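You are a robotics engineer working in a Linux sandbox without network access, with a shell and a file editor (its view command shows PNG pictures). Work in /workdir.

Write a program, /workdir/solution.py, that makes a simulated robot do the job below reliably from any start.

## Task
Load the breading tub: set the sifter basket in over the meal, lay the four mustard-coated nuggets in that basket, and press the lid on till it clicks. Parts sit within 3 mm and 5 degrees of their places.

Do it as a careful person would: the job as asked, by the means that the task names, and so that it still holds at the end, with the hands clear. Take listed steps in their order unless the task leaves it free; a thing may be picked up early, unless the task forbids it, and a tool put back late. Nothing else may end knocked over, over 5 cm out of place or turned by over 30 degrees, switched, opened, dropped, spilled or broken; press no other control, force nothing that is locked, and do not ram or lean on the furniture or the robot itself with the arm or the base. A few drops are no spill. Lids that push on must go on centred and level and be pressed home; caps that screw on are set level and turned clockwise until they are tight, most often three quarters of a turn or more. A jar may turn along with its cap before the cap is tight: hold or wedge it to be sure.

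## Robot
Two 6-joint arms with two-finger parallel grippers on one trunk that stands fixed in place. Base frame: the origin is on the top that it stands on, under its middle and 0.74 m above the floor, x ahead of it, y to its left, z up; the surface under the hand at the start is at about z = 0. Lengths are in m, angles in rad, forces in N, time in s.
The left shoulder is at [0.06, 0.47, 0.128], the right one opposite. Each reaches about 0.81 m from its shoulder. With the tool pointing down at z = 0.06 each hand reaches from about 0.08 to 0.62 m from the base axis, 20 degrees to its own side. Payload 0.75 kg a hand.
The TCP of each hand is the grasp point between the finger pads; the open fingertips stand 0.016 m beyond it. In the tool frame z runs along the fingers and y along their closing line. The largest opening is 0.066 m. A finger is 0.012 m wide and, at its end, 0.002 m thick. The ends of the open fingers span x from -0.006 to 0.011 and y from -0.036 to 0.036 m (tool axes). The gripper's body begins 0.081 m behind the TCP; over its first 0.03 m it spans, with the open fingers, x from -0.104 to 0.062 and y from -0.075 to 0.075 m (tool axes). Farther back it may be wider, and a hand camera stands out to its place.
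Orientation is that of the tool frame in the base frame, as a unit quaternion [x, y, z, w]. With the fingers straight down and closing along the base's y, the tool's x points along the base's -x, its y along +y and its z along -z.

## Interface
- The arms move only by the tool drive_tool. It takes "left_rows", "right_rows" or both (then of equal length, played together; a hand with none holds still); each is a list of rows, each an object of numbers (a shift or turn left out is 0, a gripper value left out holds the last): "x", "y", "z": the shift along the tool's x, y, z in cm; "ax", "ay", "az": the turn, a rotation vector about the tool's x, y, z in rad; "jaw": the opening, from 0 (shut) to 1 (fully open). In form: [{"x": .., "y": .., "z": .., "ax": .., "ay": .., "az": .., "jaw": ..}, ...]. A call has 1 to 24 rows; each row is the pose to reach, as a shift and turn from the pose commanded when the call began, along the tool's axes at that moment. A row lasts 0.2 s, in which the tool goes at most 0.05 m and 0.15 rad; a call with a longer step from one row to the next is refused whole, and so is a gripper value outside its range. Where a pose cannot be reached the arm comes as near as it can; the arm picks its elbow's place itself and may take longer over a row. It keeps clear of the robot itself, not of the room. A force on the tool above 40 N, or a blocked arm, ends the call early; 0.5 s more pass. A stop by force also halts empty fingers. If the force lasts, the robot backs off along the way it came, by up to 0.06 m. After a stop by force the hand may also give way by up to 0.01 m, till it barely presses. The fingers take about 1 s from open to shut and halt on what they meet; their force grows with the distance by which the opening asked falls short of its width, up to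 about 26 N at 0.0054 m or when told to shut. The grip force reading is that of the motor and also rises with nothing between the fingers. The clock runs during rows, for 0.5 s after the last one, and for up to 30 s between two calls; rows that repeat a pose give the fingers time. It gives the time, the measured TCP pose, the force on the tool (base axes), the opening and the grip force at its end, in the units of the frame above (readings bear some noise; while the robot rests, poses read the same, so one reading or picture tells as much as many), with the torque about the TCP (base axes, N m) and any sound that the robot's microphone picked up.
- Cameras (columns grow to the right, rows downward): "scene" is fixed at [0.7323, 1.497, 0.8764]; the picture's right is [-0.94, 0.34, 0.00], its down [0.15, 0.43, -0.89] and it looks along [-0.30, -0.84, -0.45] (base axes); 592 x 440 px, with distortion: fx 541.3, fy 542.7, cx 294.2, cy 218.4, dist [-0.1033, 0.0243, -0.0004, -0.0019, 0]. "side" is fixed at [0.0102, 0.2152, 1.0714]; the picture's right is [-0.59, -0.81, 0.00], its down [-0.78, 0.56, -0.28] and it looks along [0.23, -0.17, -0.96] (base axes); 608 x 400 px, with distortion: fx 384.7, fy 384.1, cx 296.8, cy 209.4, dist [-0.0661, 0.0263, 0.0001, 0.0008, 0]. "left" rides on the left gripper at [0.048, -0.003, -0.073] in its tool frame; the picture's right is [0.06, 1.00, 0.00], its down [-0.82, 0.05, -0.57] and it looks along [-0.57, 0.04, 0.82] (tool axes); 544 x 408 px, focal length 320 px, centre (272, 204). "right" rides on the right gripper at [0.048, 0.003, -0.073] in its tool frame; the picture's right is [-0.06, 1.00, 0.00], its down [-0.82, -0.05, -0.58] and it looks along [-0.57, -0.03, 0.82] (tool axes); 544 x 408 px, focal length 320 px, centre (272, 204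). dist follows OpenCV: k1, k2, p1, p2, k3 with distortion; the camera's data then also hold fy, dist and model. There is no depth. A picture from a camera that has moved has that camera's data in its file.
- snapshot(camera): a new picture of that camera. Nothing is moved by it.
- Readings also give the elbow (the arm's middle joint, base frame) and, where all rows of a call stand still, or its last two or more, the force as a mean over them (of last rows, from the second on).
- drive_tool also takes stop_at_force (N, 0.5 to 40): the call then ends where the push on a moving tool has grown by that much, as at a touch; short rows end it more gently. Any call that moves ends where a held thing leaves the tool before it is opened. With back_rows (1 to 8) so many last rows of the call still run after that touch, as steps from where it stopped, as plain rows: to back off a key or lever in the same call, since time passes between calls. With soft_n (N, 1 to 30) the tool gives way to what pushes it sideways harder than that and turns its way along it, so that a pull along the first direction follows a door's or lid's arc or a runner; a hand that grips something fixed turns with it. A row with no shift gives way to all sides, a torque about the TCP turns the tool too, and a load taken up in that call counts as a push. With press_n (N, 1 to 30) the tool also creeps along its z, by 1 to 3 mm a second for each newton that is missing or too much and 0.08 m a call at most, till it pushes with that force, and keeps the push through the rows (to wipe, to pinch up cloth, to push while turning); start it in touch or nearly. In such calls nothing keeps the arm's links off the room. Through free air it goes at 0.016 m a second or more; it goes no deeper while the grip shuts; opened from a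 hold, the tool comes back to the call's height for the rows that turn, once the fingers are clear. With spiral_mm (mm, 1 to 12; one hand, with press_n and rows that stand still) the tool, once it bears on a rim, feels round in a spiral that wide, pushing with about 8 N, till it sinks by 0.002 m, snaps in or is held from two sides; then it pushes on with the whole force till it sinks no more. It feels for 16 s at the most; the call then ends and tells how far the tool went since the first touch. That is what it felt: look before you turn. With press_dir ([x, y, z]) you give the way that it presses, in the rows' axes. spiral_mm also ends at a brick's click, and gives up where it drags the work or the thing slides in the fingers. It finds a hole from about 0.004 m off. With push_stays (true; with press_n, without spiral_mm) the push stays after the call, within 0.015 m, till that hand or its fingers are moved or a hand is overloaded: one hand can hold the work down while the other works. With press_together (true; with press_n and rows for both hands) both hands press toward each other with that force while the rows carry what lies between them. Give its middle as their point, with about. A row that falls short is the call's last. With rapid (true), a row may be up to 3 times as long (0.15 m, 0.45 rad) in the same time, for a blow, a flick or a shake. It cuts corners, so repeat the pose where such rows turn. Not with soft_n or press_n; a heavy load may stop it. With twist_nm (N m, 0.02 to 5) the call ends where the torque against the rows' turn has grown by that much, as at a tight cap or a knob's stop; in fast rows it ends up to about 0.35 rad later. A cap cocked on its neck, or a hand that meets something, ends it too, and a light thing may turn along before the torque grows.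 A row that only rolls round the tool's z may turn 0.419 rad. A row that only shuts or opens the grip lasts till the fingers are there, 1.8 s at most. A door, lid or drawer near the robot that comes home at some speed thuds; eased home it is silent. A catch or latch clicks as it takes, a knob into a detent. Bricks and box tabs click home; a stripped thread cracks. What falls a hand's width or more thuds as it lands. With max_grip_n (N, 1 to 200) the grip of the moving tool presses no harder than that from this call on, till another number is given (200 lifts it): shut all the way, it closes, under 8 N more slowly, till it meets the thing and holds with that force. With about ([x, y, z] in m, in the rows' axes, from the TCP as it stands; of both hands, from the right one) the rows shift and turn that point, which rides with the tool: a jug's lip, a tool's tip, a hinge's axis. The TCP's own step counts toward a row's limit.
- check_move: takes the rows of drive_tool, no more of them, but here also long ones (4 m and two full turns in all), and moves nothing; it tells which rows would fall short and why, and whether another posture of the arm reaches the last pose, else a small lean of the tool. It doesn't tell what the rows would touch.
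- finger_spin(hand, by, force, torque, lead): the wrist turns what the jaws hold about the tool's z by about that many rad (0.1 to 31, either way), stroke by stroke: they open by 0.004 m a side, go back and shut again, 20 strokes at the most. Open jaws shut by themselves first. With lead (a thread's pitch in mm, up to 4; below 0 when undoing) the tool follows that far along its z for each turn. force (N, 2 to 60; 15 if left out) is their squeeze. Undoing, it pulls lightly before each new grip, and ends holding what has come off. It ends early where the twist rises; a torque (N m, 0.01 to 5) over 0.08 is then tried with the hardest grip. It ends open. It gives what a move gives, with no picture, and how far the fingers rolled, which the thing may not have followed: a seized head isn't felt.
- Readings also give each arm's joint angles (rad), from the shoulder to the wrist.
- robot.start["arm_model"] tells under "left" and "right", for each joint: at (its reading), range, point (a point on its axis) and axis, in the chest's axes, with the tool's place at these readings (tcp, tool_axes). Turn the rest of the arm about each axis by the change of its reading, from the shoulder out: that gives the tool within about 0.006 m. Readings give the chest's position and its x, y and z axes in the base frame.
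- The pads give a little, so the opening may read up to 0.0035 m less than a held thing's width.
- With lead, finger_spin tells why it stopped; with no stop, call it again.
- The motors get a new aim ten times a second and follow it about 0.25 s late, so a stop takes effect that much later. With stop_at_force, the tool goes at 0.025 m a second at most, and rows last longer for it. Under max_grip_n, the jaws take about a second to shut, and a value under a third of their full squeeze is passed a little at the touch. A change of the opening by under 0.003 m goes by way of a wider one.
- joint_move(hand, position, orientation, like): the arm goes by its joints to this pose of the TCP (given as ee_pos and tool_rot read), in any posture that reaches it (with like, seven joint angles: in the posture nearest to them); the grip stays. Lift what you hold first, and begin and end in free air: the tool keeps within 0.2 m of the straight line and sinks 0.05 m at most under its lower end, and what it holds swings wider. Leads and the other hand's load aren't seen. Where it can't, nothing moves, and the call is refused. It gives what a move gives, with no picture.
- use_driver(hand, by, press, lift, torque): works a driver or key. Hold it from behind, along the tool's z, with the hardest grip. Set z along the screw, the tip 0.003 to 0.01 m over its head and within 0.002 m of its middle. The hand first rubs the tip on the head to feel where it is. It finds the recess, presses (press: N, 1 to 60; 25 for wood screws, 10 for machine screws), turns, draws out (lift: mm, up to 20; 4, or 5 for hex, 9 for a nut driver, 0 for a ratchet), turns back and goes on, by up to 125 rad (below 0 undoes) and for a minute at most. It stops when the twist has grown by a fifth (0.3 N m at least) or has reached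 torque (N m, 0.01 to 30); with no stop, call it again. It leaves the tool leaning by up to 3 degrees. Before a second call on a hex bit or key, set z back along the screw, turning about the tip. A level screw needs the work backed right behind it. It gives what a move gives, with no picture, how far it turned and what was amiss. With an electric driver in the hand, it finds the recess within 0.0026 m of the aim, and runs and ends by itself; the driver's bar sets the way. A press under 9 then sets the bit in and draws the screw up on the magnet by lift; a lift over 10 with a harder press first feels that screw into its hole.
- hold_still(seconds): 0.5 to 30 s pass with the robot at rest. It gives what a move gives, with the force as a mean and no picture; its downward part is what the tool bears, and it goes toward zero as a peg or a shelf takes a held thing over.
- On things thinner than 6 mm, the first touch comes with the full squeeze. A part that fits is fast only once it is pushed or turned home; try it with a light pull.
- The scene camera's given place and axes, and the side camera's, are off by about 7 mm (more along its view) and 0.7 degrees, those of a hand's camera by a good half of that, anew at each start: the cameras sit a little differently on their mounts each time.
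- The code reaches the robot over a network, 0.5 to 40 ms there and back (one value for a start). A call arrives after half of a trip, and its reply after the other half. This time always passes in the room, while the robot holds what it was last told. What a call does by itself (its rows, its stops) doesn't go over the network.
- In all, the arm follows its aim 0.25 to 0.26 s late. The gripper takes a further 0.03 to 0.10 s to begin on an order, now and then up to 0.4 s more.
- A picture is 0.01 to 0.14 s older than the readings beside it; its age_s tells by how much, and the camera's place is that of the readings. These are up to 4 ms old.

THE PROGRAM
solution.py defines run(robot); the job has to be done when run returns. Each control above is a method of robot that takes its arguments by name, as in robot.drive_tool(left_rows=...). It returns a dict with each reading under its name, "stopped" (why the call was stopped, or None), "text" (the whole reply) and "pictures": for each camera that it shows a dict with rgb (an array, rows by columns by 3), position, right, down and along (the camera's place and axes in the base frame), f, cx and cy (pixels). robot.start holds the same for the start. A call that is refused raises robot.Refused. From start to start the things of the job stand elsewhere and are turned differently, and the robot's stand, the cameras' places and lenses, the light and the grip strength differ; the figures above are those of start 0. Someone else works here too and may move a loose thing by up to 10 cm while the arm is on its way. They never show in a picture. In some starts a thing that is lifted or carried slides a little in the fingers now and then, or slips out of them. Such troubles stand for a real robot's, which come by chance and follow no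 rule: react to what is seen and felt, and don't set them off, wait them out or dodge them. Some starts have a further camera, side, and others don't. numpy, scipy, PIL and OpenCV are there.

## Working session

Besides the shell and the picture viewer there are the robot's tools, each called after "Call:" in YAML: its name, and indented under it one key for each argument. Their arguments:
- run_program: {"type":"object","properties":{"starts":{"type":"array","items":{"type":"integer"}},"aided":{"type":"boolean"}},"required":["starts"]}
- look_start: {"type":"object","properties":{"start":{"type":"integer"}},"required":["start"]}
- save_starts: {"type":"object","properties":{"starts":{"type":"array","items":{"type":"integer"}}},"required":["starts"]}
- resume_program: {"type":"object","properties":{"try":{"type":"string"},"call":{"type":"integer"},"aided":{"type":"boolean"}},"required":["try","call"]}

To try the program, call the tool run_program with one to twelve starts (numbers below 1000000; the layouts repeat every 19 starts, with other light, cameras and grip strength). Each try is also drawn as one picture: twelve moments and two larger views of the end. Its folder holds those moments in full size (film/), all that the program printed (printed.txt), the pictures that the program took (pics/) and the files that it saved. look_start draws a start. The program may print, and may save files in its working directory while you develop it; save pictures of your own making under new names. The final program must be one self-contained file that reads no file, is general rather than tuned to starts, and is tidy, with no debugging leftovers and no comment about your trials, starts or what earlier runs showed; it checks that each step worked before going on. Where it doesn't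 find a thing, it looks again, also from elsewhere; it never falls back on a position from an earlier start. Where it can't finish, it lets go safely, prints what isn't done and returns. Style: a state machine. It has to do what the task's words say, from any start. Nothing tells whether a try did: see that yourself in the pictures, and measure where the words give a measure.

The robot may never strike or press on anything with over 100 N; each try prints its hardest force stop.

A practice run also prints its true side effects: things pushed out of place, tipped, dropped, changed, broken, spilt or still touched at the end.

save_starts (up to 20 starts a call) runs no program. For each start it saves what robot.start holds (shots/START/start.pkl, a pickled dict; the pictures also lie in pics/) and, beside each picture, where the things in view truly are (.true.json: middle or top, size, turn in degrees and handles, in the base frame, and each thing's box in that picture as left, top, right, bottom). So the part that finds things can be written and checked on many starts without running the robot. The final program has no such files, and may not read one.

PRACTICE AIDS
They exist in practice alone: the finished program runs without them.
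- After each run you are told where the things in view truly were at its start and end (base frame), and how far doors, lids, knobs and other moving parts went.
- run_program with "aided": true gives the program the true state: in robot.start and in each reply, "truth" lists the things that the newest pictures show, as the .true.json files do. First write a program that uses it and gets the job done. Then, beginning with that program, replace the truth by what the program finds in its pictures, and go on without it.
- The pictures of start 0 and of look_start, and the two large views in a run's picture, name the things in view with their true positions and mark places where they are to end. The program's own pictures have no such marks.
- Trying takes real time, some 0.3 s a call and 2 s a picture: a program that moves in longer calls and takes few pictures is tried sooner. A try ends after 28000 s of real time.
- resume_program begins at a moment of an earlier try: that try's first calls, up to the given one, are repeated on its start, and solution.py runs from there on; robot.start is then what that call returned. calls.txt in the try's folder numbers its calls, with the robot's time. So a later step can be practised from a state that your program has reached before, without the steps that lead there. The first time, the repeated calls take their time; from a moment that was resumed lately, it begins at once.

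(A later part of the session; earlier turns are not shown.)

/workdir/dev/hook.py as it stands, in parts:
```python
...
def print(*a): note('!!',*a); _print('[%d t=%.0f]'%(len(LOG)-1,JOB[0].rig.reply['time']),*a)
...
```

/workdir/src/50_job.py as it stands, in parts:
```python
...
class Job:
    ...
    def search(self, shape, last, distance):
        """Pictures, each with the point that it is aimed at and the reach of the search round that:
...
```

```bash
cd /workdir && cat > dev/s2.py <<'E'
import re,glob,sys,numpy as np
for f in sorted(glob.glob('runs/0*/trace.txt')):
    n=int(f[5:8])
    if n<int(sys.argv[1]) or n in (19,21): continue
    out=[];last=None
    for l in open(f):
        m=re.search(r"\['basket'\] \[(.*?)\] tilt \S+ (?:true \[(.*?)\] \S+ )?laid (.*)",l)
        if m:
            s=np.array(m[1].split(),float); k=m[3].count('@'); t=np.array(m[2].split(),float) if m[2] else [np.nan]*2
            e='%d:%.1f(%.1f)'%(k,np.hypot(*s[:2]),np.hypot(*t[:2]))
            if k!=last: out.append(e)
            last=k
        if l.startswith('SET_BASKET') and last is not None: out.append('**RE'); last=None
    print(f[5:-10],' '.join(out))
E
python dev/s2.py 16
```

```text
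016_start40 0:0.7(1.4) 1:0.8(1.4) 2:3.3(2.8) 3:3.2(2.8) 4:3.3(3.6) **RE 4:0.4(1.0)
016_start43 0:2.2(2.8) **RE 0:0.8(1.4) 1:0.6(1.4) 2:0.6(1.0) 3:0.6(1.0) 4:0.6(1.4)
016_start45 0:3.2(3.2) **RE 0:2.1(1.0) **RE 0:0.4(1.4) 1:2.0(2.2) 2:1.9(2.2) 3:2.0(2.2)
016_start47 0:0.2(1.0) 1:0.2(1.0) 2:0.2(1.0) 3:0.3(1.0) 4:0.2(1.0)
016_start50 0:0.6(1.4) 1:0.8(1.0) 2:0.8(1.0) 3:0.9(1.0) 4:0.4(0.0)
016_start72 0:2.2(2.0) **RE 0:1.1(1.4) 1:1.1(0.0) 2:0.8(0.0) 3:1.1(0.0) 4:1.0(0.0)
017_start45 0:3.6(3.2) **RE 0:1.3(1.0) 1:1.4(1.0) 2:1.2(1.0) 3:1.3(1.0) 4:1.5(1.0)
017_start55 0:2.0(2.2) 1:2.0(2.2) 2:2.0(2.2) 3:2.0(2.2) 4:2.0(2.2)
017_start56 0:0.7(1.0) 1:0.7(1.0) 2:0.7(1.0) 3:0.6(1.0) 4:0.7(1.0)
017_start57 0:0.7(1.0) 1:0.6(1.0) 2:0.6(1.0) 3:0.7(1.0) 4:0.7(0.0)
017_start61 0:1.5(1.4) 1:1.9(2.0) 2:2.0(1.0) 3:2.3(2.0) 4:2.3(2.0) **RE 4:1.1(1.4)
017_start65 0:1.0(1.4) 1:1.1(1.0) 2:0.9(1.0) 3:1.0(1.0) 4:1.0(1.0)
018_start58 0:0.6(0.0) 1:0.8(0.0) 2:0.7(0.0) 3:0.9(0.0) 4:2.0(2.2)
018_start60 0:2.5(3.2) **RE 0:0.6(1.0) 1:0.7(1.0) 2:0.7(1.0) 3:0.7(1.0) 4:3.5(2.2) **RE 4:0.8(1.0)
018_start63 
018_start67 0:1.3(2.2) 1:1.2(2.2) 2:1.1(1.0) 3:1.1(1.4) 4:1.1(1.4)
018_start68 0:2.4(2.8) **RE 0:0.5(0.0) 1:0.7(1.0) 2:0.9(1.4) 3:1.8(2.2) 4:1.8(2.8)
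018_start70 0:1.2(1.4) 1:0.7(0.0) 2:3.1(3.6) 3:3.0(3.6) 4:3.0(3.2) **RE 4:1.3(1.0)
018_start71 0:2.5(2.2) **RE 0:0.6(1.0) 1:0.7(1.0) 2:0.7(1.4) 3:0.8(1.4) 4:2.7(3.2) **RE 4:0.6(1.0)
018_start73 0:1.7(2.2) 1:1.7(2.2) 2:2.3(2.2) 3:2.3(2.2) 4:2.6(2.8) **RE 4:1.0(1.0)
024_start81 0:0.6(1.0) 1:0.6(1.0) 2:0.5(1.0) 3:0.4(1.0) 4:0.4(1.0)
024_start82 0:0.9(1.0) 1:0.9(1.0) 2:1.0(1.0) 3:0.9(1.0) 4:0.9(1.0)
024_start83 0:0.9(0.0) 1:1.6(1.0) 2:1.5(1.0) 3:1.4(1.0) 4:1.4(1.0)
024_start84 0:0.3(1.0) 1:0.3(0.0) 2:0.2(1.0) 3:0.2(1.0) 4:0.2(1.0)
024_start85 0:0.9(1.0) 1:0.9(1.0) 2:0.9(1.0) 3:0.5(1.0) 4:0.5(1.0)
024_start86 0:1.3(1.0) 1:1.4(1.0) 2:2.3(2.8) 3:2.2(2.8) 4:2.3(2.8) **RE 4:0.2(0.0)
024_start89 0:0.9(1.4) 1:1.0(1.4) 2:0.9(1.4) 3:1.1(1.4) 4:1.1(1.4)
024_start98 0:0.6(1.0) 1:0.5(1.4) 2:0.6(1.4) 3:0.5(1.4) 4:0.5(1.4)
025_start108 0:1.6(1.4) 1:0.8(1.0) 2:0.7(1.0) 3:0.7(1.0) 4:1.8(2.0)
025_start117 0:0.2(0.0) 1:0.4(0.0) 2:0.5(0.0) 3:0.4(0.0) 4:0.4(0.0)
026_start100 0:1.7(1.4) 1:1.7(1.4) 2:1.7(1.4) 3:1.6(1.4) 4:1.6(1.4)
026_start110 0:0.7(0.0) 1:0.7(0.0) 2:0.7(0.0) 3:0.7(0.0) 4:0.8(1.0)
026_start136 0:0.2(0.0) 1:0.3(0.0) 2:0.2(0.0) 3:0.3(0.0) 4:0.3(1.0)
026_start87 0:1.1(1.0) 1:1.1(1.0) 2:1.2(1.0) 3:1.1(1.0) 4:1.1(1.0)
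026_start88 0:1.1(1.0) 1:1.1(1.0) 2:1.1(2.0) 3:0.9(1.0) 4:0.8(1.0)
026_start90 0:0.4(0.0) 1:0.4(0.0) 2:0.4(0.0) 3:0.4(0.0) 4:0.4(0.0)
026_start92 0:0.1(0.0) 1:0.1(0.0) 2:0.1(0.0) 3:0.1(0.0) 4:0.0(0.0)
026_start93 0:1.6(2.2) 1:2.0(2.2) 2:1.8(2.2) 3:1.8(1.4) 4:1.7(2.2)
```

```bash
cd /workdir && ls && wc -l src/* && cat mk.sh && cat src/50_job.py
```

```text
__pycache__
dev
mk.sh
mkf.sh
mont.py
pics
runs
shots
show.py
solution.py
src
src_old
start0
tmp
   23 src/00_head.py
   68 src/10_geom.py
  234 src/20_arm.py
  330 src/30_vision.py
  123 src/35_food.py
  192 src/40_plan.py
  751 src/50_job.py
 1721 total
#!/bin/bash
cd /workdir; cat src/*.py "$@" > solution.py; python -m py_compile solution.py


# ---------------------------------------------------------------- the job

NUGGETS = 4
CARRY_Z = 0.16  # a hand this high passes over everything, with its load
DISH_FLOOR = 0.005
WORK_X = 0.62  # no hand reaches a nugget farther ahead
LOOKOUTS = ((0.26, -0.34), (0.26, -0.46), (0.34, -0.22), (0.3, 0.06), (0.14, -0.3), (0.46, -0.3), (0.22, -0.5),
            (0.34, -0.5), (0.14, 0.14), (0.46, -0.06), (0.34, 0.22), (0.26, 0.5), (0.22, 0.38))  # cover the table
FIRST_LOOK = {TUB: (0.28, -0.08), BASKET: (0.28, 0.16), LID: (0.32, 0.42), DISH: LOOKOUTS[0]}  # searches begin here


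class State(Enum):
    GET_READY = auto()
    ASSESS = auto()
    TAKE_BASKET = auto()
    SET_BASKET = auto()
    TAKE_NUGGET = auto()
    TAKE_LEANING_NUGGET = auto()
    LAY_NUGGET = auto()
    TAKE_LID = auto()
    SET_LID = auto()
    PRESS_LID = auto()
    HAND_OVER = auto()
    PUT_BACK = auto()
    RECOVER = auto()
    GIVE_UP = auto()
    WITHDRAW = auto()
    END = auto()


@dataclass
class Load:
    """What a hand holds: its middle and its level axes in the tool's axes, and the grip's width."""
    arm: Arm
    kind: object
    middle: np.ndarray
    axes: np.ndarray
    width: float
    origin: np.ndarray  # where it was taken
    setbacks: int = 0
    slides: list = field(default_factory=list)  # how far it seemed to have slid, look by look
    texture: np.ndarray = None  # of the part between the fingers, at the last look

    @property
    def place(self):
        return self.arm.position + self.arm.frame @ self.middle

    @property
    def held(self):
        return self.arm.width > 0.4 * self.width and self.arm.width < OPENING - 0.002

    def level_frame(self, heading):
        """The tool's axes that hold it level with the camera looking toward heading."""
        return turn(UP * (heading - heading_and_lean(self.axes.T)[0])) @ self.axes.T


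class Job:
    """The states of the job; each returns the next one or raises Setback."""

    def __init__(self, robot):
        self.rig = Rig(robot)
        self.load = None
        self.tub = self.dish = None
        self.parts = {}  # basket and lid, as last seen
        self.inside = set()  # those of them that are in or on the tub
        self.laid = []  # nuggets in the basket, from the middle of its foot
        self.loose = []  # nuggets elsewhere
        self.missed = []  # grasps that failed
        self.shift = np.zeros(3)  # the basket from its seat, as measured from above
        self.watched = None  # the tub's foot in the watching hand's view
        self.surveys = Counter()  # how often each lookout was searched for nuggets
        self.settings = 0  # how often the basket was set down in the tub
        self.delivered = 0  # nuggets let go in the basket
        self.table_bare = False  # no loose nugget was found anywhere
        self.visits = Counter()  # of each state
        self.setbacks = Counter()  # by the state in which they came
        self.state = State.GET_READY

    @property
    def swing(self):
        """How far round to look from: each setback in a state makes it look from another side."""
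        return (0.0, 0.4, -0.4)[self.setbacks[self.state] % 3]

    # ------------------------------------------------------------ getting about

    def rise(self, arm):
        if arm.position[2] < CARRY_Z - 0.012:
            for z in (min(arm.position[2] + 0.06, CARRY_Z), CARRY_Z):
                arm.move(arm.nearest(at_height(arm.position, z), arm.frame), speed=0.1)

    def travel(self, arm, position, frame):
        """Up, across and down."""
        self.rise(arm)
        if position[2] < CARRY_Z - 0.012:
            arm.move(arm.nearest(at_height(position, CARRY_Z), frame), frame)
        arm.move(position, frame)

    def park(self, arm):
        heading = -0.15 * np.sign(arm.shoulder[1])
        loaded = self.load and self.load.arm is arm
        frame = self.load.level_frame(heading) if loaded else tool_frame(heading)
        position = arm.nearest(at_height(arm.shoulder + 0.32 * level(heading), CARRY_Z + 0.02), frame)
        if norm(arm.position - position) > 0.03:
            self.travel(arm, position, frame)

    def free_arms(self, point):
        """The empty hands, the nearer to point first."""
        arms = [arm for arm in self.rig.arms if not (self.load and self.load.arm is arm)]
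        return sorted(arms, key=lambda arm: apart(arm.shoulder, point))

    def view(self, arms, target, distance, swing=0.0, ahead=0.33):
        """A picture of target from as steeply above as one of the arms can take it, or None."""
        for slant, arm, aside in itertools.product((0.12, 0.25, 0.4, 0.55, 0.7, 0.85), arms, (1.0, 0.5, 0.0)):
            heading = arm.azimuth(target) + aside * swing
            position, frame = vantage(target, distance, slant, heading, ahead)
            hand = position + hand_points(OPENING) @ frame.T
            if (position[2] > CARRY_Z - 0.012 and arm.reaches(position, frame, 0.02)
                    and min(off_robot(hand, arm).min(), off_far_side(hand, np.zeros(3)).min()) > 0.01):
                self.park(self.rig.other(arm))
                self.travel(arm, position, frame)
                return arm.look()
        return None

    def survey(self, lookouts):
        """Pictures of the table from each lookout, then again from another side."""
        for swing, lookout in itertools.product((0.0, -0.6), lookouts):
            target = at_height(lookout, 0.0)
            picture = self.view(self.free_arms(target), target, 0.37, swing, 0.36)
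            if picture:
                yield picture, target, 0.27

    def search(self, shape, last, distance):
        """Pictures, each with the point that it is aimed at and the reach of the search round that:
        of where a part last was, then of everywhere."""
        for swing, farther in ((self.swing, 0.0), (0.5 - self.swing, 0.07)) if last is not None else ():
            picture = self.view(self.free_arms(last), last, distance + farther, swing)
            if picture:
                yield picture, at_height(last, 0.0), 0.13
        first = FIRST_LOOK[shape] if last is None else last
        yield from self.survey(sorted((first, *LOOKOUTS), key=lambda lookout: apart(lookout, first)))

    # ------------------------------------------------------------ looking at things

    def read_tub(self, picture, near, half):
        """Find the tub in a picture from above and note what is in it; returns whether it was found."""
        for shape in sorted((TUB, BASKET, LID), key=lambda shape: shape not in (self.inside or {TUB})):
            pose = find_round(picture, shape, Pose(near + shape.seat * UP), half)
            if pose is None or pose.foot[2] < 0.6 * shape.seat and shape is not TUB:
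                continue
            self.tub = Pose(pose.up(-shape.seat), pose.axis)
            if shape is TUB:
                self.inside, self.laid = set(), []
                return True
            self.parts[shape] = pose
            self.inside = {BASKET} if shape is BASKET else self.inside | {LID}
            if abs(self.tub.foot[2]) > 0.025 or pose.tilt > 0.15:
                self.tub = Pose(at_height(self.tub.foot, 0.0))
            elif shape is BASKET:
                self.tub = tub_round(picture, pose, shape.seat) or self.tub
                self.shift = (pose.foot - self.tub.up(shape.seat)) @ self.tub.frame
                nuggets = self.nuggets_in(picture, pose)
                self.laid = self.laid if self.load and len(nuggets) < len(self.laid) else nuggets
            return True
        return False

    @staticmethod
    def nuggets_in(picture, basket):
        own = picture.seen_from(basket.foot, basket.frame)
        nuggets = find_nuggets(own, BASKET_FLOOR * UP, 0.085, smears=False)
        return [nugget for nugget in nuggets if norm(nugget.foot[:2]) < 0.085]

    def nuggets_outside(self, picture, centre, half):
        """The nuggets in a picture that are on the table or in the dish."""
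        nuggets = find_nuggets(picture, at_height(centre, DISH_FLOOR / 2), half)
        sights = [picture.on_plane(picture.project(nugget.foot + NUGGET.height * UP), 0.052) for nugget in nuggets]
        return [nugget for nugget, sight in zip(nuggets, sights)
                if apart(sight, self.tub.foot) > 0.085 and nugget.foot[0] < WORK_X]

    def note_loose(self, nuggets):
        self.loose = nuggets + [old for old in self.loose if all(apart(old.foot, new.foot) > 0.04 for new in nuggets)]

    @property
    def basket_seated(self):
        basket = self.parts[BASKET]
        rise = basket.foot[2] - self.tub.up(BASKET.seat)[2]
        return abs(rise) < 0.008 and angle_between(basket.axis, self.tub.axis) < 0.08

    @property
    def basket_full(self):
        return len(self.laid) >= NUGGETS or self.delivered >= NUGGETS and self.table_bare

    def room(self, arm, target, nuggets=()):
        """A function that gives the clearance of points from the things on the table."""
        cylinders = [(self.tub.foot, RIM_OUTER + 0.006, RIM_Z + 0.004)] if apart(self.tub.foot, target) > 0.05 else []
        cylinders += [(pose.foot, shape.radius + 0.006, shape.height) for shape, pose in self.parts.items()
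                      if shape not in self.inside and apart(pose.foot, target) > 0.05]

        def clearance(points):
            return np.min([off_robot(points, arm) + 0.004, off_far_side(points, target) + 0.004,
                           *(off_cylinder(points, *cylinder) for cylinder in cylinders),
                           *(off_nugget(points, nugget) for nugget in nuggets),
                           *([off_dish(points, self.dish, target)] if self.dish else [])], axis=0)
        return clearance

    def room_round(self, arm, nugget, others):
        """The same for a nugget that is to be taken, wherever it lies."""
        if nugget.foot[2] < BASKET.seat:
            return self.room(arm, nugget.foot, others)
        foot, wall = at_height(self.parts[BASKET].foot, BASKET.seat), at_height(self.tub.foot, 0.0)
        return lambda points: off_basket(points, foot, wall, others)

    # ------------------------------------------------------------ states: deciding

    def get_ready(self):
        for arm in self.rig.arms:
            arm.reset_aim()
            arm.look()
            self.park(arm)
        return State.ASSESS

    def find_tub(self):
        """Look into the tub from close above."""
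        for _ in range(3):
            last = at_height(self.tub.foot, 0.05) if self.tub else None
            if not any(self.read_tub(*sight) for sight in self.search(TUB, last, 0.25)):
                break
            if last is not None and apart(last, self.tub.foot) < 0.04:
                return
        raise Setback("the tub isn't to be seen")

    def assess(self):
        """Choose the next step from what is in the tub."""
        self.find_tub()
        if LID in self.inside and self.rig.clicked:
            return State.WITHDRAW
        self.rig.clicked = False
        if LID in self.inside:
            self.inside.remove(LID)
            return State.TAKE_LID
        if BASKET in self.inside and not self.basket_seated:
            self.inside.remove(BASKET)
        leaning_nugget = any(overhang(nugget) > 0.005 for nugget in self.laid)
        if BASKET in self.inside and leaning_nugget and self.visits[State.TAKE_LEANING_NUGGET] < 4:
            return State.TAKE_LEANING_NUGGET
        centred = norm(self.shift[:2]) < 0.0019 + 0.00015 * (self.settings - 1 + self.basket_full)
        if BASKET not in self.inside or not centred and (self.basket_full or not self.laid):
            return State.TAKE_BASKET
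        return State.TAKE_LID if self.basket_full else State.TAKE_NUGGET

    # ------------------------------------------------------------ states: basket and lid

    def lean_at_tub(self, arm, shape):
        """The least lean with which this arm can bring the part into the tub, or None."""
        outward = arm.azimuth(self.tub.foot)
        for spare, lean in itertools.product((0.05, 0.03, 0.016), np.arange(0.2, 0.66, 0.05)):
            if all(arm.reaches(at_height(self.tub.foot, z + shape.grip_height), leaning(outward, lean), spare)
                   for z in (shape.seat, 0.11)):
                return lean
        return None

    def knob_grasp(self, arm, shape, knob, lean):
        """Tool axes with this lean for taking a knob, or None."""
        room = self.room(arm, knob)
        for swing in sorted(np.arange(-2.4, 2.5, 0.4) * np.sign(arm.shoulder[1]) - 0.01, key=abs):
            frame = leaning(arm.azimuth(knob) + swing, lean)
            if (arm.reaches(knob, frame, 0.02) and arm.reaches(knob - 0.14 * frame[:, 2], frame, 0.02)
                    and room(knob + hand_points(OPENING) @ frame.T).min() > 0.008):
                return frame
        return None

    def locate(self, shape):
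        """Look for the basket or the lid."""
        last = self.parts.pop(shape, None)
        for picture, near, half in self.search(shape, last and last.foot, 0.34):
            pose = find_round(picture, shape, Pose(near), half + 0.08)
            if pose:
                self.parts[shape] = pose
                return pose
        raise Setback(f"the {shape.name} isn't to be seen")

    def take_round(self, shape):
        pose = self.parts[shape] if shape in self.inside else self.locate(shape)
        knob = pose.up(shape.grip_height)
        ways = [(arm, self.lean_at_tub(arm, shape)) for arm in self.free_arms(knob)]
        ways = [way for way in ways if way[1]] + [(arm, lean) for arm, _ in ways for lean in (0.2, 0.5, -0.2)]
        for arm, lean in ways:
            frame = self.knob_grasp(arm, shape, knob, lean)
            if frame is not None:
                break
        else:
            raise Setback(f"neither hand can reach the {shape.name}")
        if shape in self.inside:
            self.watch_tub(arm, frame)
        else:
            self.park(self.rig.other(arm))
        self.travel(arm, knob - 0.14 * frame[:, 2], frame)
        sightings = []
        for distance in (0.07, 0.035):
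            pose = find_round(arm.look(), shape, pose, 0.1)
            if pose is None or apart(pose.up(shape.grip_height), knob) > 0.04:
                raise Setback(f"the {shape.name} isn't where it was")
            self.parts[shape], knob = pose, pose.up(shape.grip_height)
            sightings.append(knob)
            arm.move(knob - distance * frame[:, 2], frame, speed=0.1)
        knob = knob + np.clip(sightings[1] - sightings[0], -0.008, 0.008)
        arm.move(knob - 0.025 * frame[:, 2], frame, speed=0.06, jaw=shape.knob + 0.028, within=0.0025)
< truncated lines 334-491 >
....pop(0).foot
            picture = self.view(self.free_arms(last), at_height(last, 0.0), 0.26, self.swing)
            nuggets = self.nuggets_outside(picture, last, 0.13) if picture else []
            if nuggets:
                nuggets.sort(key=lambda nugget: apart(nugget.foot, last))
                self.dish = self.dish and refit_dish(picture, self.dish, nuggets[0].foot)
                for nugget in nuggets:
                    nugget.foot[2] = DISH_FLOOR if self.dish and beyond_rim(nugget.foot, self.dish) < 0 else 0.0
                self.note_loose(nuggets)
                return nuggets

    def choose_grasp(self, nugget, others):
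        """The cheapest grasp that an arm can make, by preference an arm that also reaches the tub."""
        choices = []
        for arm in self.rig.arms:
            if apart(arm.shoulder, nugget.foot) < 0.7:
                extra = max(apart(arm.shoulder, self.tub.foot) - 0.57, 0) * 400
                for way in nugget_grasps(arm, nugget, self.room_round(arm, nugget, others)):
                    way.cost += extra + 6 * sum(way.resembles(failed) for failed in self.missed)
                    choices.append((arm, way))
        refused = -np.inf  # the most room from the robot that has proved too little
        for arm, way in sorted(choices, key=lambda choice: choice[1].cost):
            poses = [(way.back(0.12), way.frame), (way.back(-0.004), way.frame)]
            if way.clearance < -0.008 or not all(arm.reaches(*pose, 0.02) for pose in poses):
                continue
            margin = off_robot(way.position + hand_points(OPENING)[20:] @ way.frame.T, arm).min()
            if margin > 0.04 or margin > refused + 0.001 and arm.allows(poses):
                return arm, way
            refused = max(refused, margin)
        raise Setback("no hand finds room round a nugget")

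    def take_nugget(self):
        if not (self.loose and self.dish and apart(self.loose[0].foot, self.dish.foot) > 0.3):
            self.look_over_dish()
        nuggets = self.next_nugget()
        self.table_bare = not nuggets
        if self.table_bare:
            return State.ASSESS if self.basket_full else State.GIVE_UP
        self.loose.append(self.loose.pop(0))  # its turn comes last, should this try fail
        self.grasp_nugget(*nuggets)
        nugget = self.loose.pop()
        if self.load:
            return State.LAY_NUGGET
        self.loose.insert(0, nugget)
        return State.TAKE_NUGGET

    def take_leaning_nugget(self):
        """Take up a nugget that leans on the basket's side or post, to lay it flat."""
        self.laid.sort(key=overhang, reverse=True)
        foot = at_height(self.parts[BASKET].foot, BASKET.seat)
        nuggets = [Spot(foot + nugget.foot, nugget.heading, nugget.score) for nugget in self.laid]
        beyond = max(apart(nuggets[0].foot, foot) - 0.058, 0.0)  # it stands higher, so it looks farther out
        nuggets[0].foot += 0.005 * UP - beyond * level(bearing(self.laid[0].foot))
        self.grasp_nugget(*nuggets)
        if not self.load:
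            return State.ASSESS
        self.laid.pop(0)
        self.delivered -= 1
        return State.LAY_NUGGET

    def grasp_nugget(self, nugget, *others):
        """Take a nugget across; where there is no room for that, only slide it to where there is."""
        arm, grasp = self.choose_grasp(nugget, others)
        self.missed.append(grasp)
        self.park(self.rig.other(arm))
        self.travel(arm, grasp.back(0.12), grasp.frame)
        seen, position, frame = self.close_in(arm, nugget, grasp)
        if arm.lower(position, frame) > 0.009:
            raise Setback("the fingers met something on their way round the nugget")
        end_to_end = abs(grasp.frame[:, 1] @ level(nugget.heading)) > 0.7
        arm.grip(0, max_grip_n=6 if end_to_end else 12)
        if not (0.045 < arm.width < 0.063 if end_to_end else 0.017 < arm.width < 0.045):
            raise Setback("the fingers missed the nugget")
        if end_to_end:
            return self.slide_clear(arm, nugget, grasp, others)
        if arm.width > 0.029:  # a narrower grip is on its tapered end and may not hold
            self.missed.pop()
        heading = heading_and_lean(frame)[0]
        heading += np.pi * (abs(wrap(seen.heading - heading)) > np.pi / 2)
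        middle = frame.T @ (seen.foot + NUGGET.height * UP - arm.position) * [1, 0, 1]
        self.load = Load(arm, NUGGET, middle, frame.T @ turn(UP * heading), arm.width, seen.foot)

    @staticmethod
    def close_in(arm, nugget, grasp):
        """Come down on a nugget in two looks; returns it and the grasp's pose, corrected by what they show."""
        seen = None
        for distance, opening in ((0.048, None), (0.028, grasp.opening)):
            found = find_nuggets(arm.look(), (seen or nugget).foot, 0.014 if seen else 0.03,
                                 seen and seen.heading, smears=nugget.foot[2] == DISH_FLOOR)
            turned = wrap(2 * (found[0].heading - nugget.heading)) / 2 if found else np.inf
            if abs(turned) > 0.3:
                raise Setback("the nugget isn't where it was")
            drift = np.clip(0.65 * (found[0].foot - seen.foot), -0.005, 0.005) if seen else 0.0
            seen = Spot(found[0].foot + drift, found[0].heading, found[0].score)
            position = seen.foot + turn(UP * turned) @ (grasp.position - nugget.foot)
            frame = turn(UP * turned) @ grasp.frame
            arm.move(position - distance * frame[:, 2], frame, speed=0.08, jaw=opening, within=opening and 0.0012)
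        return seen, position, frame

    def slide_clear(self, arm, nugget, grasp, others):
        """A nugget held end to end would slip out if lifted: slide it to where it can be taken across."""
        hand = grasp.position + hand_points(OPENING) @ grasp.frame.T
        for shift in roomier_shifts(nugget, hand, self.room_round(arm, nugget, others)):
            goal = arm.position + shift
            if abs(goal[1]) < 0.57 and arm.reaches(goal, arm.frame) and arm.allows([(goal, arm.frame)]):
                nugget.foot = nugget.foot + shift
                arm.move(goal + 0.001 * UP, speed=0.04)
                break
        arm.grip(OPENING)
        self.rise(arm)

    def look_past_nugget(self):
        """A picture with the held nugget left out; notes whether that has slid in the fingers.

        Mustard behind the nugget can pass for a slide, so the least one counts while its texture stays."""
        load, arm = self.load, self.load.arm
        if not load.held:
            raise Setback("the nugget has slipped out")
        picture = arm.look()
        own = picture.seen_from(load.place, arm.frame @ load.axes)
        found = find_nuggets(own, -NUGGET.height * UP, 0.02, heading=0.0, smears=False)
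        before, texture = min(load.slides, key=abs, default=0.0), picture.between_fingers()
        if load.slides and np.corrcoef(texture, load.texture)[0, 1] < 0.45:
            load.slides = []
        load.slides.append(before + found[0].foot[0] if found else 0.0)
        slide = np.array([min(load.slides, key=abs) - before, 0.0, 0.0])
        load.middle, load.texture = load.middle + load.axes @ slide * [1, 0, 1], texture
        own.hide(slide + np.r_[NUGGET.points(20, -0.004) + 0.006 * UP, NUGGET.points(20, -0.002) - 0.002 * UP])
        return picture

    def choose_place(self, quarters, headings):
        """The cheapest way that the arm has to lay its nugget in one of these quarters, or None."""
        load, arm, basket = self.load, self.load.arm, self.parts[BASKET]
        opening, wall = min(arm.width + 0.011, OPENING), (self.tub.foot - basket.foot) @ basket.frame
        foot = at_height(basket.foot, BASKET.seat)
        for way in nugget_places((load.middle, load.axes), opening, arm.azimuth(foot), quarters, headings,
                                 self.laid, wall):
            if way.cost < 60 and all(arm.reaches(foot + way.position + z * UP, way.frame, 0.018) for z in (0, 0.07)):
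                return way
        return None

    def lay_nugget(self):
        arm = self.load.arm
        self.rise(arm)
        self.look_past_nugget()
        quarters = free_quarters(self.laid, arm.azimuth(self.tub.foot) + np.pi / 4)
        place = self.choose_place(quarters, np.arange(24) * np.pi / 12)
        if place is None:
            return State.HAND_OVER
        self.park(self.rig.other(arm))
        expected = self.parts[BASKET]
        above = at_height(expected.foot, BASKET.seat) + overlook(place)
        self.travel(arm, arm.nearest(above, place.frame), place.frame)
        for rise, find in ((0.053, find_round), (0.0, follow_round)):
            basket = find(self.look_past_nugget(), BASKET, expected)
            if basket is None or apart(basket.foot, expected.foot) > 0.035:
                self.find_tub()
                raise Setback("the basket isn't where it was")
            self.parts[BASKET], self.tub = basket, Pose(basket.up(-BASKET.seat), basket.axis)
            middle = place.position + place.frame @ self.load.middle
            heading = bearing(place.frame @ self.load.axes[:, 0])
            quarter = quarters[np.abs(wrap(quarters - bearing(middle))).argmin()]
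            place = self.choose_place([quarter], [heading]) or place
            foot = arm.position + (basket.foot - arm.position) @ basket.frame  # the tilt seen is the hand's own
            position, frame = foot + place.position, basket.frame @ place.frame
            if rise:
                arm.move(arm.nearest(position + rise * UP, frame), frame, speed=0.08)
                expected = Pose(arm.position + basket.frame @ (foot - arm.position), basket.axis)
        if arm.lower(position, frame) > 0.026:
            raise Setback("the nugget met something on its way into the basket")
        self.delivered += 1
        self.let_go(place.opening)
        return State.ASSESS

    # ------------------------------------------------------------ states: when things go otherwise

    def note_below(self):
        """Expect the load on the table under the hand."""
        kind, foot = self.load.kind, at_height(self.load.place, 0.0)
        if kind is NUGGET:
            self.note_loose([Spot(foot, 0.0, 1.0)])
            self.delivered += apart(foot, self.tub.foot) < RIM_INNER
        else:
            self.parts[kind] = Pose(foot)
            self.inside.discard(kind)

    def free_patch(self, toward, within):
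        """The patch of the table for the load that is nearest to lying within a distance of a point;
        returns it and the hand's pose there."""
        load, arm, patches = self.load, self.load.arm, []
        radius, height = (0.06, NUGGET.height) if load.kind is NUGGET else (load.kind.radius, 0.0)
        room = self.room(arm, np.zeros(3), self.loose)
        for x, y in itertools.product(np.arange(0.12, 0.46, 0.02), np.arange(-0.5, 0.5, 0.02)):
            patch = np.array([x, y, 0.0])
            clear = min(room(patch + 0.005 * UP), beyond_rim(patch, self.dish) if self.dish else 1.0) - radius
            patches.append((max(apart(patch, toward) - within, 0) - 8 * min(clear, 0.025), patch))
        for _, patch in sorted(patches, key=lambda patch: patch[0]):
            frame = load.level_frame(arm.azimuth(patch))
            position = patch + height * UP - frame @ load.middle
            if arm.reaches(position, frame, 0.02) and arm.reaches(at_height(position, CARRY_Z), frame):
                return patch, position, frame
        raise Setback("there is no room to put the load down")

    def put_down(self, toward, within=0.0):
        """Set the load on a patch of the table that has been seen to be free."""
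        arm, seen = self.load.arm, self.load.origin
        for _ in range(4):
            patch, position, frame = self.free_patch(toward, within)
            picture = apart(patch, seen) > 0.03 and self.view(self.free_arms(patch), patch, 0.37)
            if not picture:
                break
            self.note_loose(self.nuggets_outside(picture, patch, 0.2))
            seen = patch
        self.park(self.rig.other(arm))
        self.travel(arm, position + 0.045 * UP, frame)
        arm.lower(position, frame)
        self.note_below()
        self.let_go(min(arm.width + 0.02, OPENING))

    def hand_over(self):
        """This hand doesn't reach the tub: leave the load where the other one can take it."""
        self.put_down(self.rig.other(self.load.arm).shoulder, 0.5)
        return State.ASSESS

    def put_back(self):
        """The load sits badly in the fingers: leave it, to be taken afresh."""
        self.put_down(self.load.origin)
        return State.ASSESS

    def recover(self):
        """Get both hands into free air, then go on with the load if it is still held."""
        self.rig.call("hold_still", seconds=1.0)
        if self.load and not self.load.held:
            self.note_below()
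            self.load = None
        for arm in self.rig.arms:
            loaded = self.load and self.load.arm is arm
            if loaded and self.load.kind in self.inside:
                self.let_go(self.load.width + 0.016)
            elif not loaded and arm.width < OPENING - 0.002:
                arm.grip(min(arm.width + 0.012, OPENING))
            self.rise(arm)
            arm.reset_aim()
            if not (self.load and self.load.arm is arm):
                arm.grip(OPENING)
        if self.load is None:
            return State.ASSESS
        self.load.setbacks += 1
        if self.load.setbacks % 3 == 0:
            return State.PUT_BACK
        return {NUGGET: State.LAY_NUGGET, BASKET: State.SET_BASKET, LID: State.SET_LID}[self.load.kind]

    def give_up(self):
        if self.load and self.load.held:
            self.put_down(self.load.origin)
        return State.WITHDRAW

    def withdraw(self):
        for arm in self.rig.arms:
            self.park(arm)
        return State.END

    def undone(self):
        steps = (("set the basket in the tub", BASKET in self.inside),
                 (f"lay {NUGGETS - len(self.laid)} more nugget(s) in it", self.basket_full),
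                 ("press the lid on", self.rig.clicked))
        return [step for step, done in steps if not done]


def run(robot):
    job = Job(robot)
    while job.state is not State.END:
        job.visits[job.state] += 1
        if job.visits[job.state] > (60 if job.state in (State.ASSESS, State.RECOVER) else 24):
            job.state = State.GIVE_UP
        try:
            job.state = getattr(job, job.state.name.lower())()
        except Setback as setback:
            print(f"{job.state.name}: {setback}")
            job.setbacks[job.state] += 1
            if job.state not in (State.GIVE_UP, State.WITHDRAW):
                job.state = State.RECOVER
            elif job.setbacks[job.state] > 2:
                job.state = State.END
    if job.undone():
        print("Not done:", "; ".join(job.undone()))
```

```bash
cd /workdir && sed -n 325,495p src/50_job.py
```

```text
    def post_watcher(self, watcher, holder_hand):
        """Put the free hand where its camera sees the tub from the side, clear of the other hand."""
        target = at_height(self.tub.foot, RIM_Z)
        swings = sorted(np.arange(-3, 4) * 0.2, key=lambda swing: abs(swing - self.swing))
        for distance, swing in itertools.product((0.34, 0.38, 0.3, 0.43), swings):
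            position, frame = vantage(target, distance, 0.87, watcher.azimuth(target) + swing, 0.45)
            hand = position + hand_points(OPENING) @ frame.T
            if (watcher.reaches(position, frame, 0.015) and off_robot(hand, watcher).min() > 0.02
                    and np.linalg.norm(hand[:, None] - holder_hand, axis=-1).min() > 0.07):
                return self.travel(watcher, position, frame)
        raise Setback("the free hand finds no place to watch from")

    def watch_tub(self, holder, frame):
        """Find the tub in the view of the hand that will watch the holder come in with these tool axes.

        From the side the clear tub is hard to place, so a basket in it stands for it."""
        watcher, last = self.rig.other(holder), at_height(self.tub.foot, 0.0)
        shape, shift = (BASKET, at_height(self.shift, 0.0)) if BASKET in self.inside else (TUB, 0.0)
        self.park(holder)
        self.post_watcher(watcher, last + 0.13 * UP + hand_points(0.03) @ frame.T)
        picture = watcher.look()
        pose = find_round(picture, shape, Pose(last + shape.seat * UP), 0.06)
        if pose is None or pose.score < 0.6 or pose.tilt > 0.2 or apart(last, pose.foot) > 0.04:
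            self.find_tub()
            raise Setback("the watching hand doesn't see the tub where it was")
        self.tub = Pose(pose.foot - pose.frame @ (shape.seat * UP + shift), pose.axis)
        self.watched = fit_rings(picture, [FOOT], self.tub, (2.5, 2, 1.5), (0.01, 1e-4, 1e-4))

    def bring_to_tub(self):
        """Hold the part over the tub in the other hand's view; returns whether it is in reach."""
        holder = self.load.arm
        frame = self.load.level_frame(holder.azimuth(self.tub.foot))
        if not holder.reaches(at_height(self.tub.foot, 0.105 + self.load.kind.grip_height), frame, 0.006):
            return False
        self.watch_tub(holder, frame)
        self.travel(holder, holder.nearest(at_height(self.tub.foot, CARRY_Z + 0.005), frame), frame)
        return True

    def servo(self, steps):
        """Lead the held part down through steps of (height of its foot, error allowed) while it is watched.

        A part that tips has caught on something or slid in the fingers; it goes back to the first step."""
        load, holder, shape, tub = self.load, self.load.arm, self.load.kind, self.tub
        step, stuck, touching, error = 0, 0, False, tub.foot[2] * UP
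        for tries in range(40):
            picture = self.rig.other(holder).look()
            part = find_round(picture, shape, Pose(load.place + error, tub.axis), 0.05)
            if part is None:
                raise Setback(f"the held {shape.name} isn't to be seen")
            load.axes = holder.frame.T @ aligning(UP, part.axis @ tub.frame)
            load.middle = -shape.grip_height * load.axes[:, 2]
            error = part.foot - load.place
            foot = fit_rings(picture, [FOOT], self.watched, (4, 2.5, 2, 1.5), (0.01, 1e-4, 1e-4))
            if foot.count < 0.5 * self.watched.count:
                raise Setback("the tub has moved")
            origin = tub.foot + foot.foot - self.watched.foot
            offset, tilt = (part.foot - origin) @ tub.frame, angle_between(part.axis, tub.axis)
            down, centred = offset[2] < steps[step][0] + 0.003, norm(offset[:2]) < steps[step][1] + tries * 2.5e-5
            stuck = stuck + 1 if touching and not down else 0
            if stuck > 3:
                raise Setback(f"the {shape.name} doesn't go down to its seat")
            if tilt > 0.045:
                step = 0
            elif down and centred and (touching or tilt < 0.02):
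                step += 1
                if step == len(steps):
                    return
            levelling = np.eye(3) if touching and step else aligning(part.axis @ tub.frame, UP)
            touching = step == len(steps) - 1
            shift = (origin - part.up(shape.grip_height)) @ tub.frame + (steps[step][0] + shape.grip_height) * UP
            holder.follow(holder.route(holder.position + shift, levelling @ holder.frame, 0.05), touching=touching)
        raise Setback(f"the {shape.name} won't line up with the tub")

    def let_go(self, opening):
        """Open a little, leave upward, then open wide."""
        arm, self.load = self.load.arm, None
        arm.grip(opening)
        self.rise(arm)
        arm.grip(OPENING)

    def set_basket(self):
        steps = [(0.054, 0.002), (0.046, 0.0012), (0.041, 0.0009), (0.0385, 0.001)]
        if BASKET not in self.inside:
            if not self.bring_to_tub():
                return State.HAND_OVER
            steps = [(0.106, 0.003), (0.097, 0.002), (0.086, 0.0025), (0.07, 0.003), *steps]
        self.servo(steps)
        self.settings += 1
        self.inside.add(BASKET)
        self.let_go(BASKET.knob + 0.016)
        return State.ASSESS

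    def set_lid(self):
        if not self.bring_to_tub():
            return State.HAND_OVER
        self.servo([(0.108, 0.002), (0.101, 0.0012), (0.096, 0.0011), (0.084, 0.0025)])
        self.inside.add(LID)
        self.parts[LID] = Pose(self.tub.up(LID.seat), self.tub.axis)
        return State.PRESS_LID

    def press_lid(self):
        """Push straight down, a little harder each time, till the lid clicks."""
        arm = self.load.arm
        resting, newton, idle = arm.aim, arm.pushing_down(), arm.push
        for push in np.arange(3, 46, 3):
            stopped = arm.drive([arm.aim + newton * 1.5, resting + newton * push, resting + newton * push])
            if self.rig.clicked or stopped or abs(arm.push - idle) > 33:
                break
        if not stopped:
            arm.drive(list(np.linspace(arm.aim, resting, 7)[1:]))
        if not self.rig.clicked:
            raise Setback("the lid didn't click")
        self.let_go(OPENING)
        return State.ASSESS

    # ------------------------------------------------------------ states: nuggets

    def look_over_dish(self):
        """Find the dish from high above, where all its rim shows, and note the nuggets round it."""
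        for _ in range(3):
            last = self.dish and self.dish.foot
            for picture, near, _ in itertools.islice(self.search(DISH, last, 0.37), 5):
                self.note_loose(self.nuggets_outside(picture, near, 0.27))
                dish = find_dish(picture, near, 0.16)
                if dish:
                    self.dish = dish
                    break
            if self.dish is None or last is not None and apart(last, self.dish.foot) < 0.03:
                return

    def next_nugget(self):
        """Look at a loose nugget from close above; returns it and its neighbours, or nothing."""
        pictures = self.survey(sorted(LOOKOUTS, key=self.surveys.__getitem__))
        while True:
            while not self.loose:
                picture, near, half = next(pictures, (None, None, None))
                if picture is None:
                    return []
                self.surveys[tuple(near[:2])] += 1
                self.note_loose(self.nuggets_outside(picture, near, half))
            last = self.loose.pop(0).foot
            picture = self.view(self.free_arms(last), at_height(last, 0.0), 0.26, self.swing)
            nuggets = self.nuggets_outside(picture, last, 0.13) if picture else []
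            if nuggets:
                nuggets.sort(key=lambda nugget: apart(nugget.foot, last))
                self.dish = self.dish and refit_dish(picture, self.dish, nuggets[0].foot)
                for nugget in nuggets:
                    nugget.foot[2] = DISH_FLOOR if self.dish and beyond_rim(nugget.foot, self.dish) < 0 else 0.0
                self.note_loose(nuggets)
                return nuggets

    def choose_grasp(self, nugget, others):
        """The cheapest grasp that an arm can make, by preference an arm that also reaches the tub."""
        choices = []
        for arm in self.rig.arms:
            if apart(arm.shoulder, nugget.foot) < 0.7:
                extra = max(apart(arm.shoulder, self.tub.foot) - 0.57, 0) * 400
                for way in nugget_grasps(arm, nugget, self.room_round(arm, nugget, others)):
                    way.cost += extra + 6 * sum(way.resembles(failed) for failed in self.missed)
                    choices.append((arm, way))
        refused = -np.inf  # the most room from the robot that has proved too little
        for arm, way in sorted(choices, key=lambda choice: choice[1].cost):
            poses = [(way.back(0.12), way.frame), (way.back(-0.004), way.frame)]
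            if way.clearance < -0.008 or not all(arm.reaches(*pose, 0.02) for pose in poses):
                continue
            margin = off_robot(way.position + hand_points(OPENING)[20:] @ way.frame.T, arm).min()
            if margin > 0.04 or margin > refused + 0.001 and arm.allows(poses):
                return arm, way
            refused = max(refused, margin)
        raise Setback("no hand finds room round a nugget")
```

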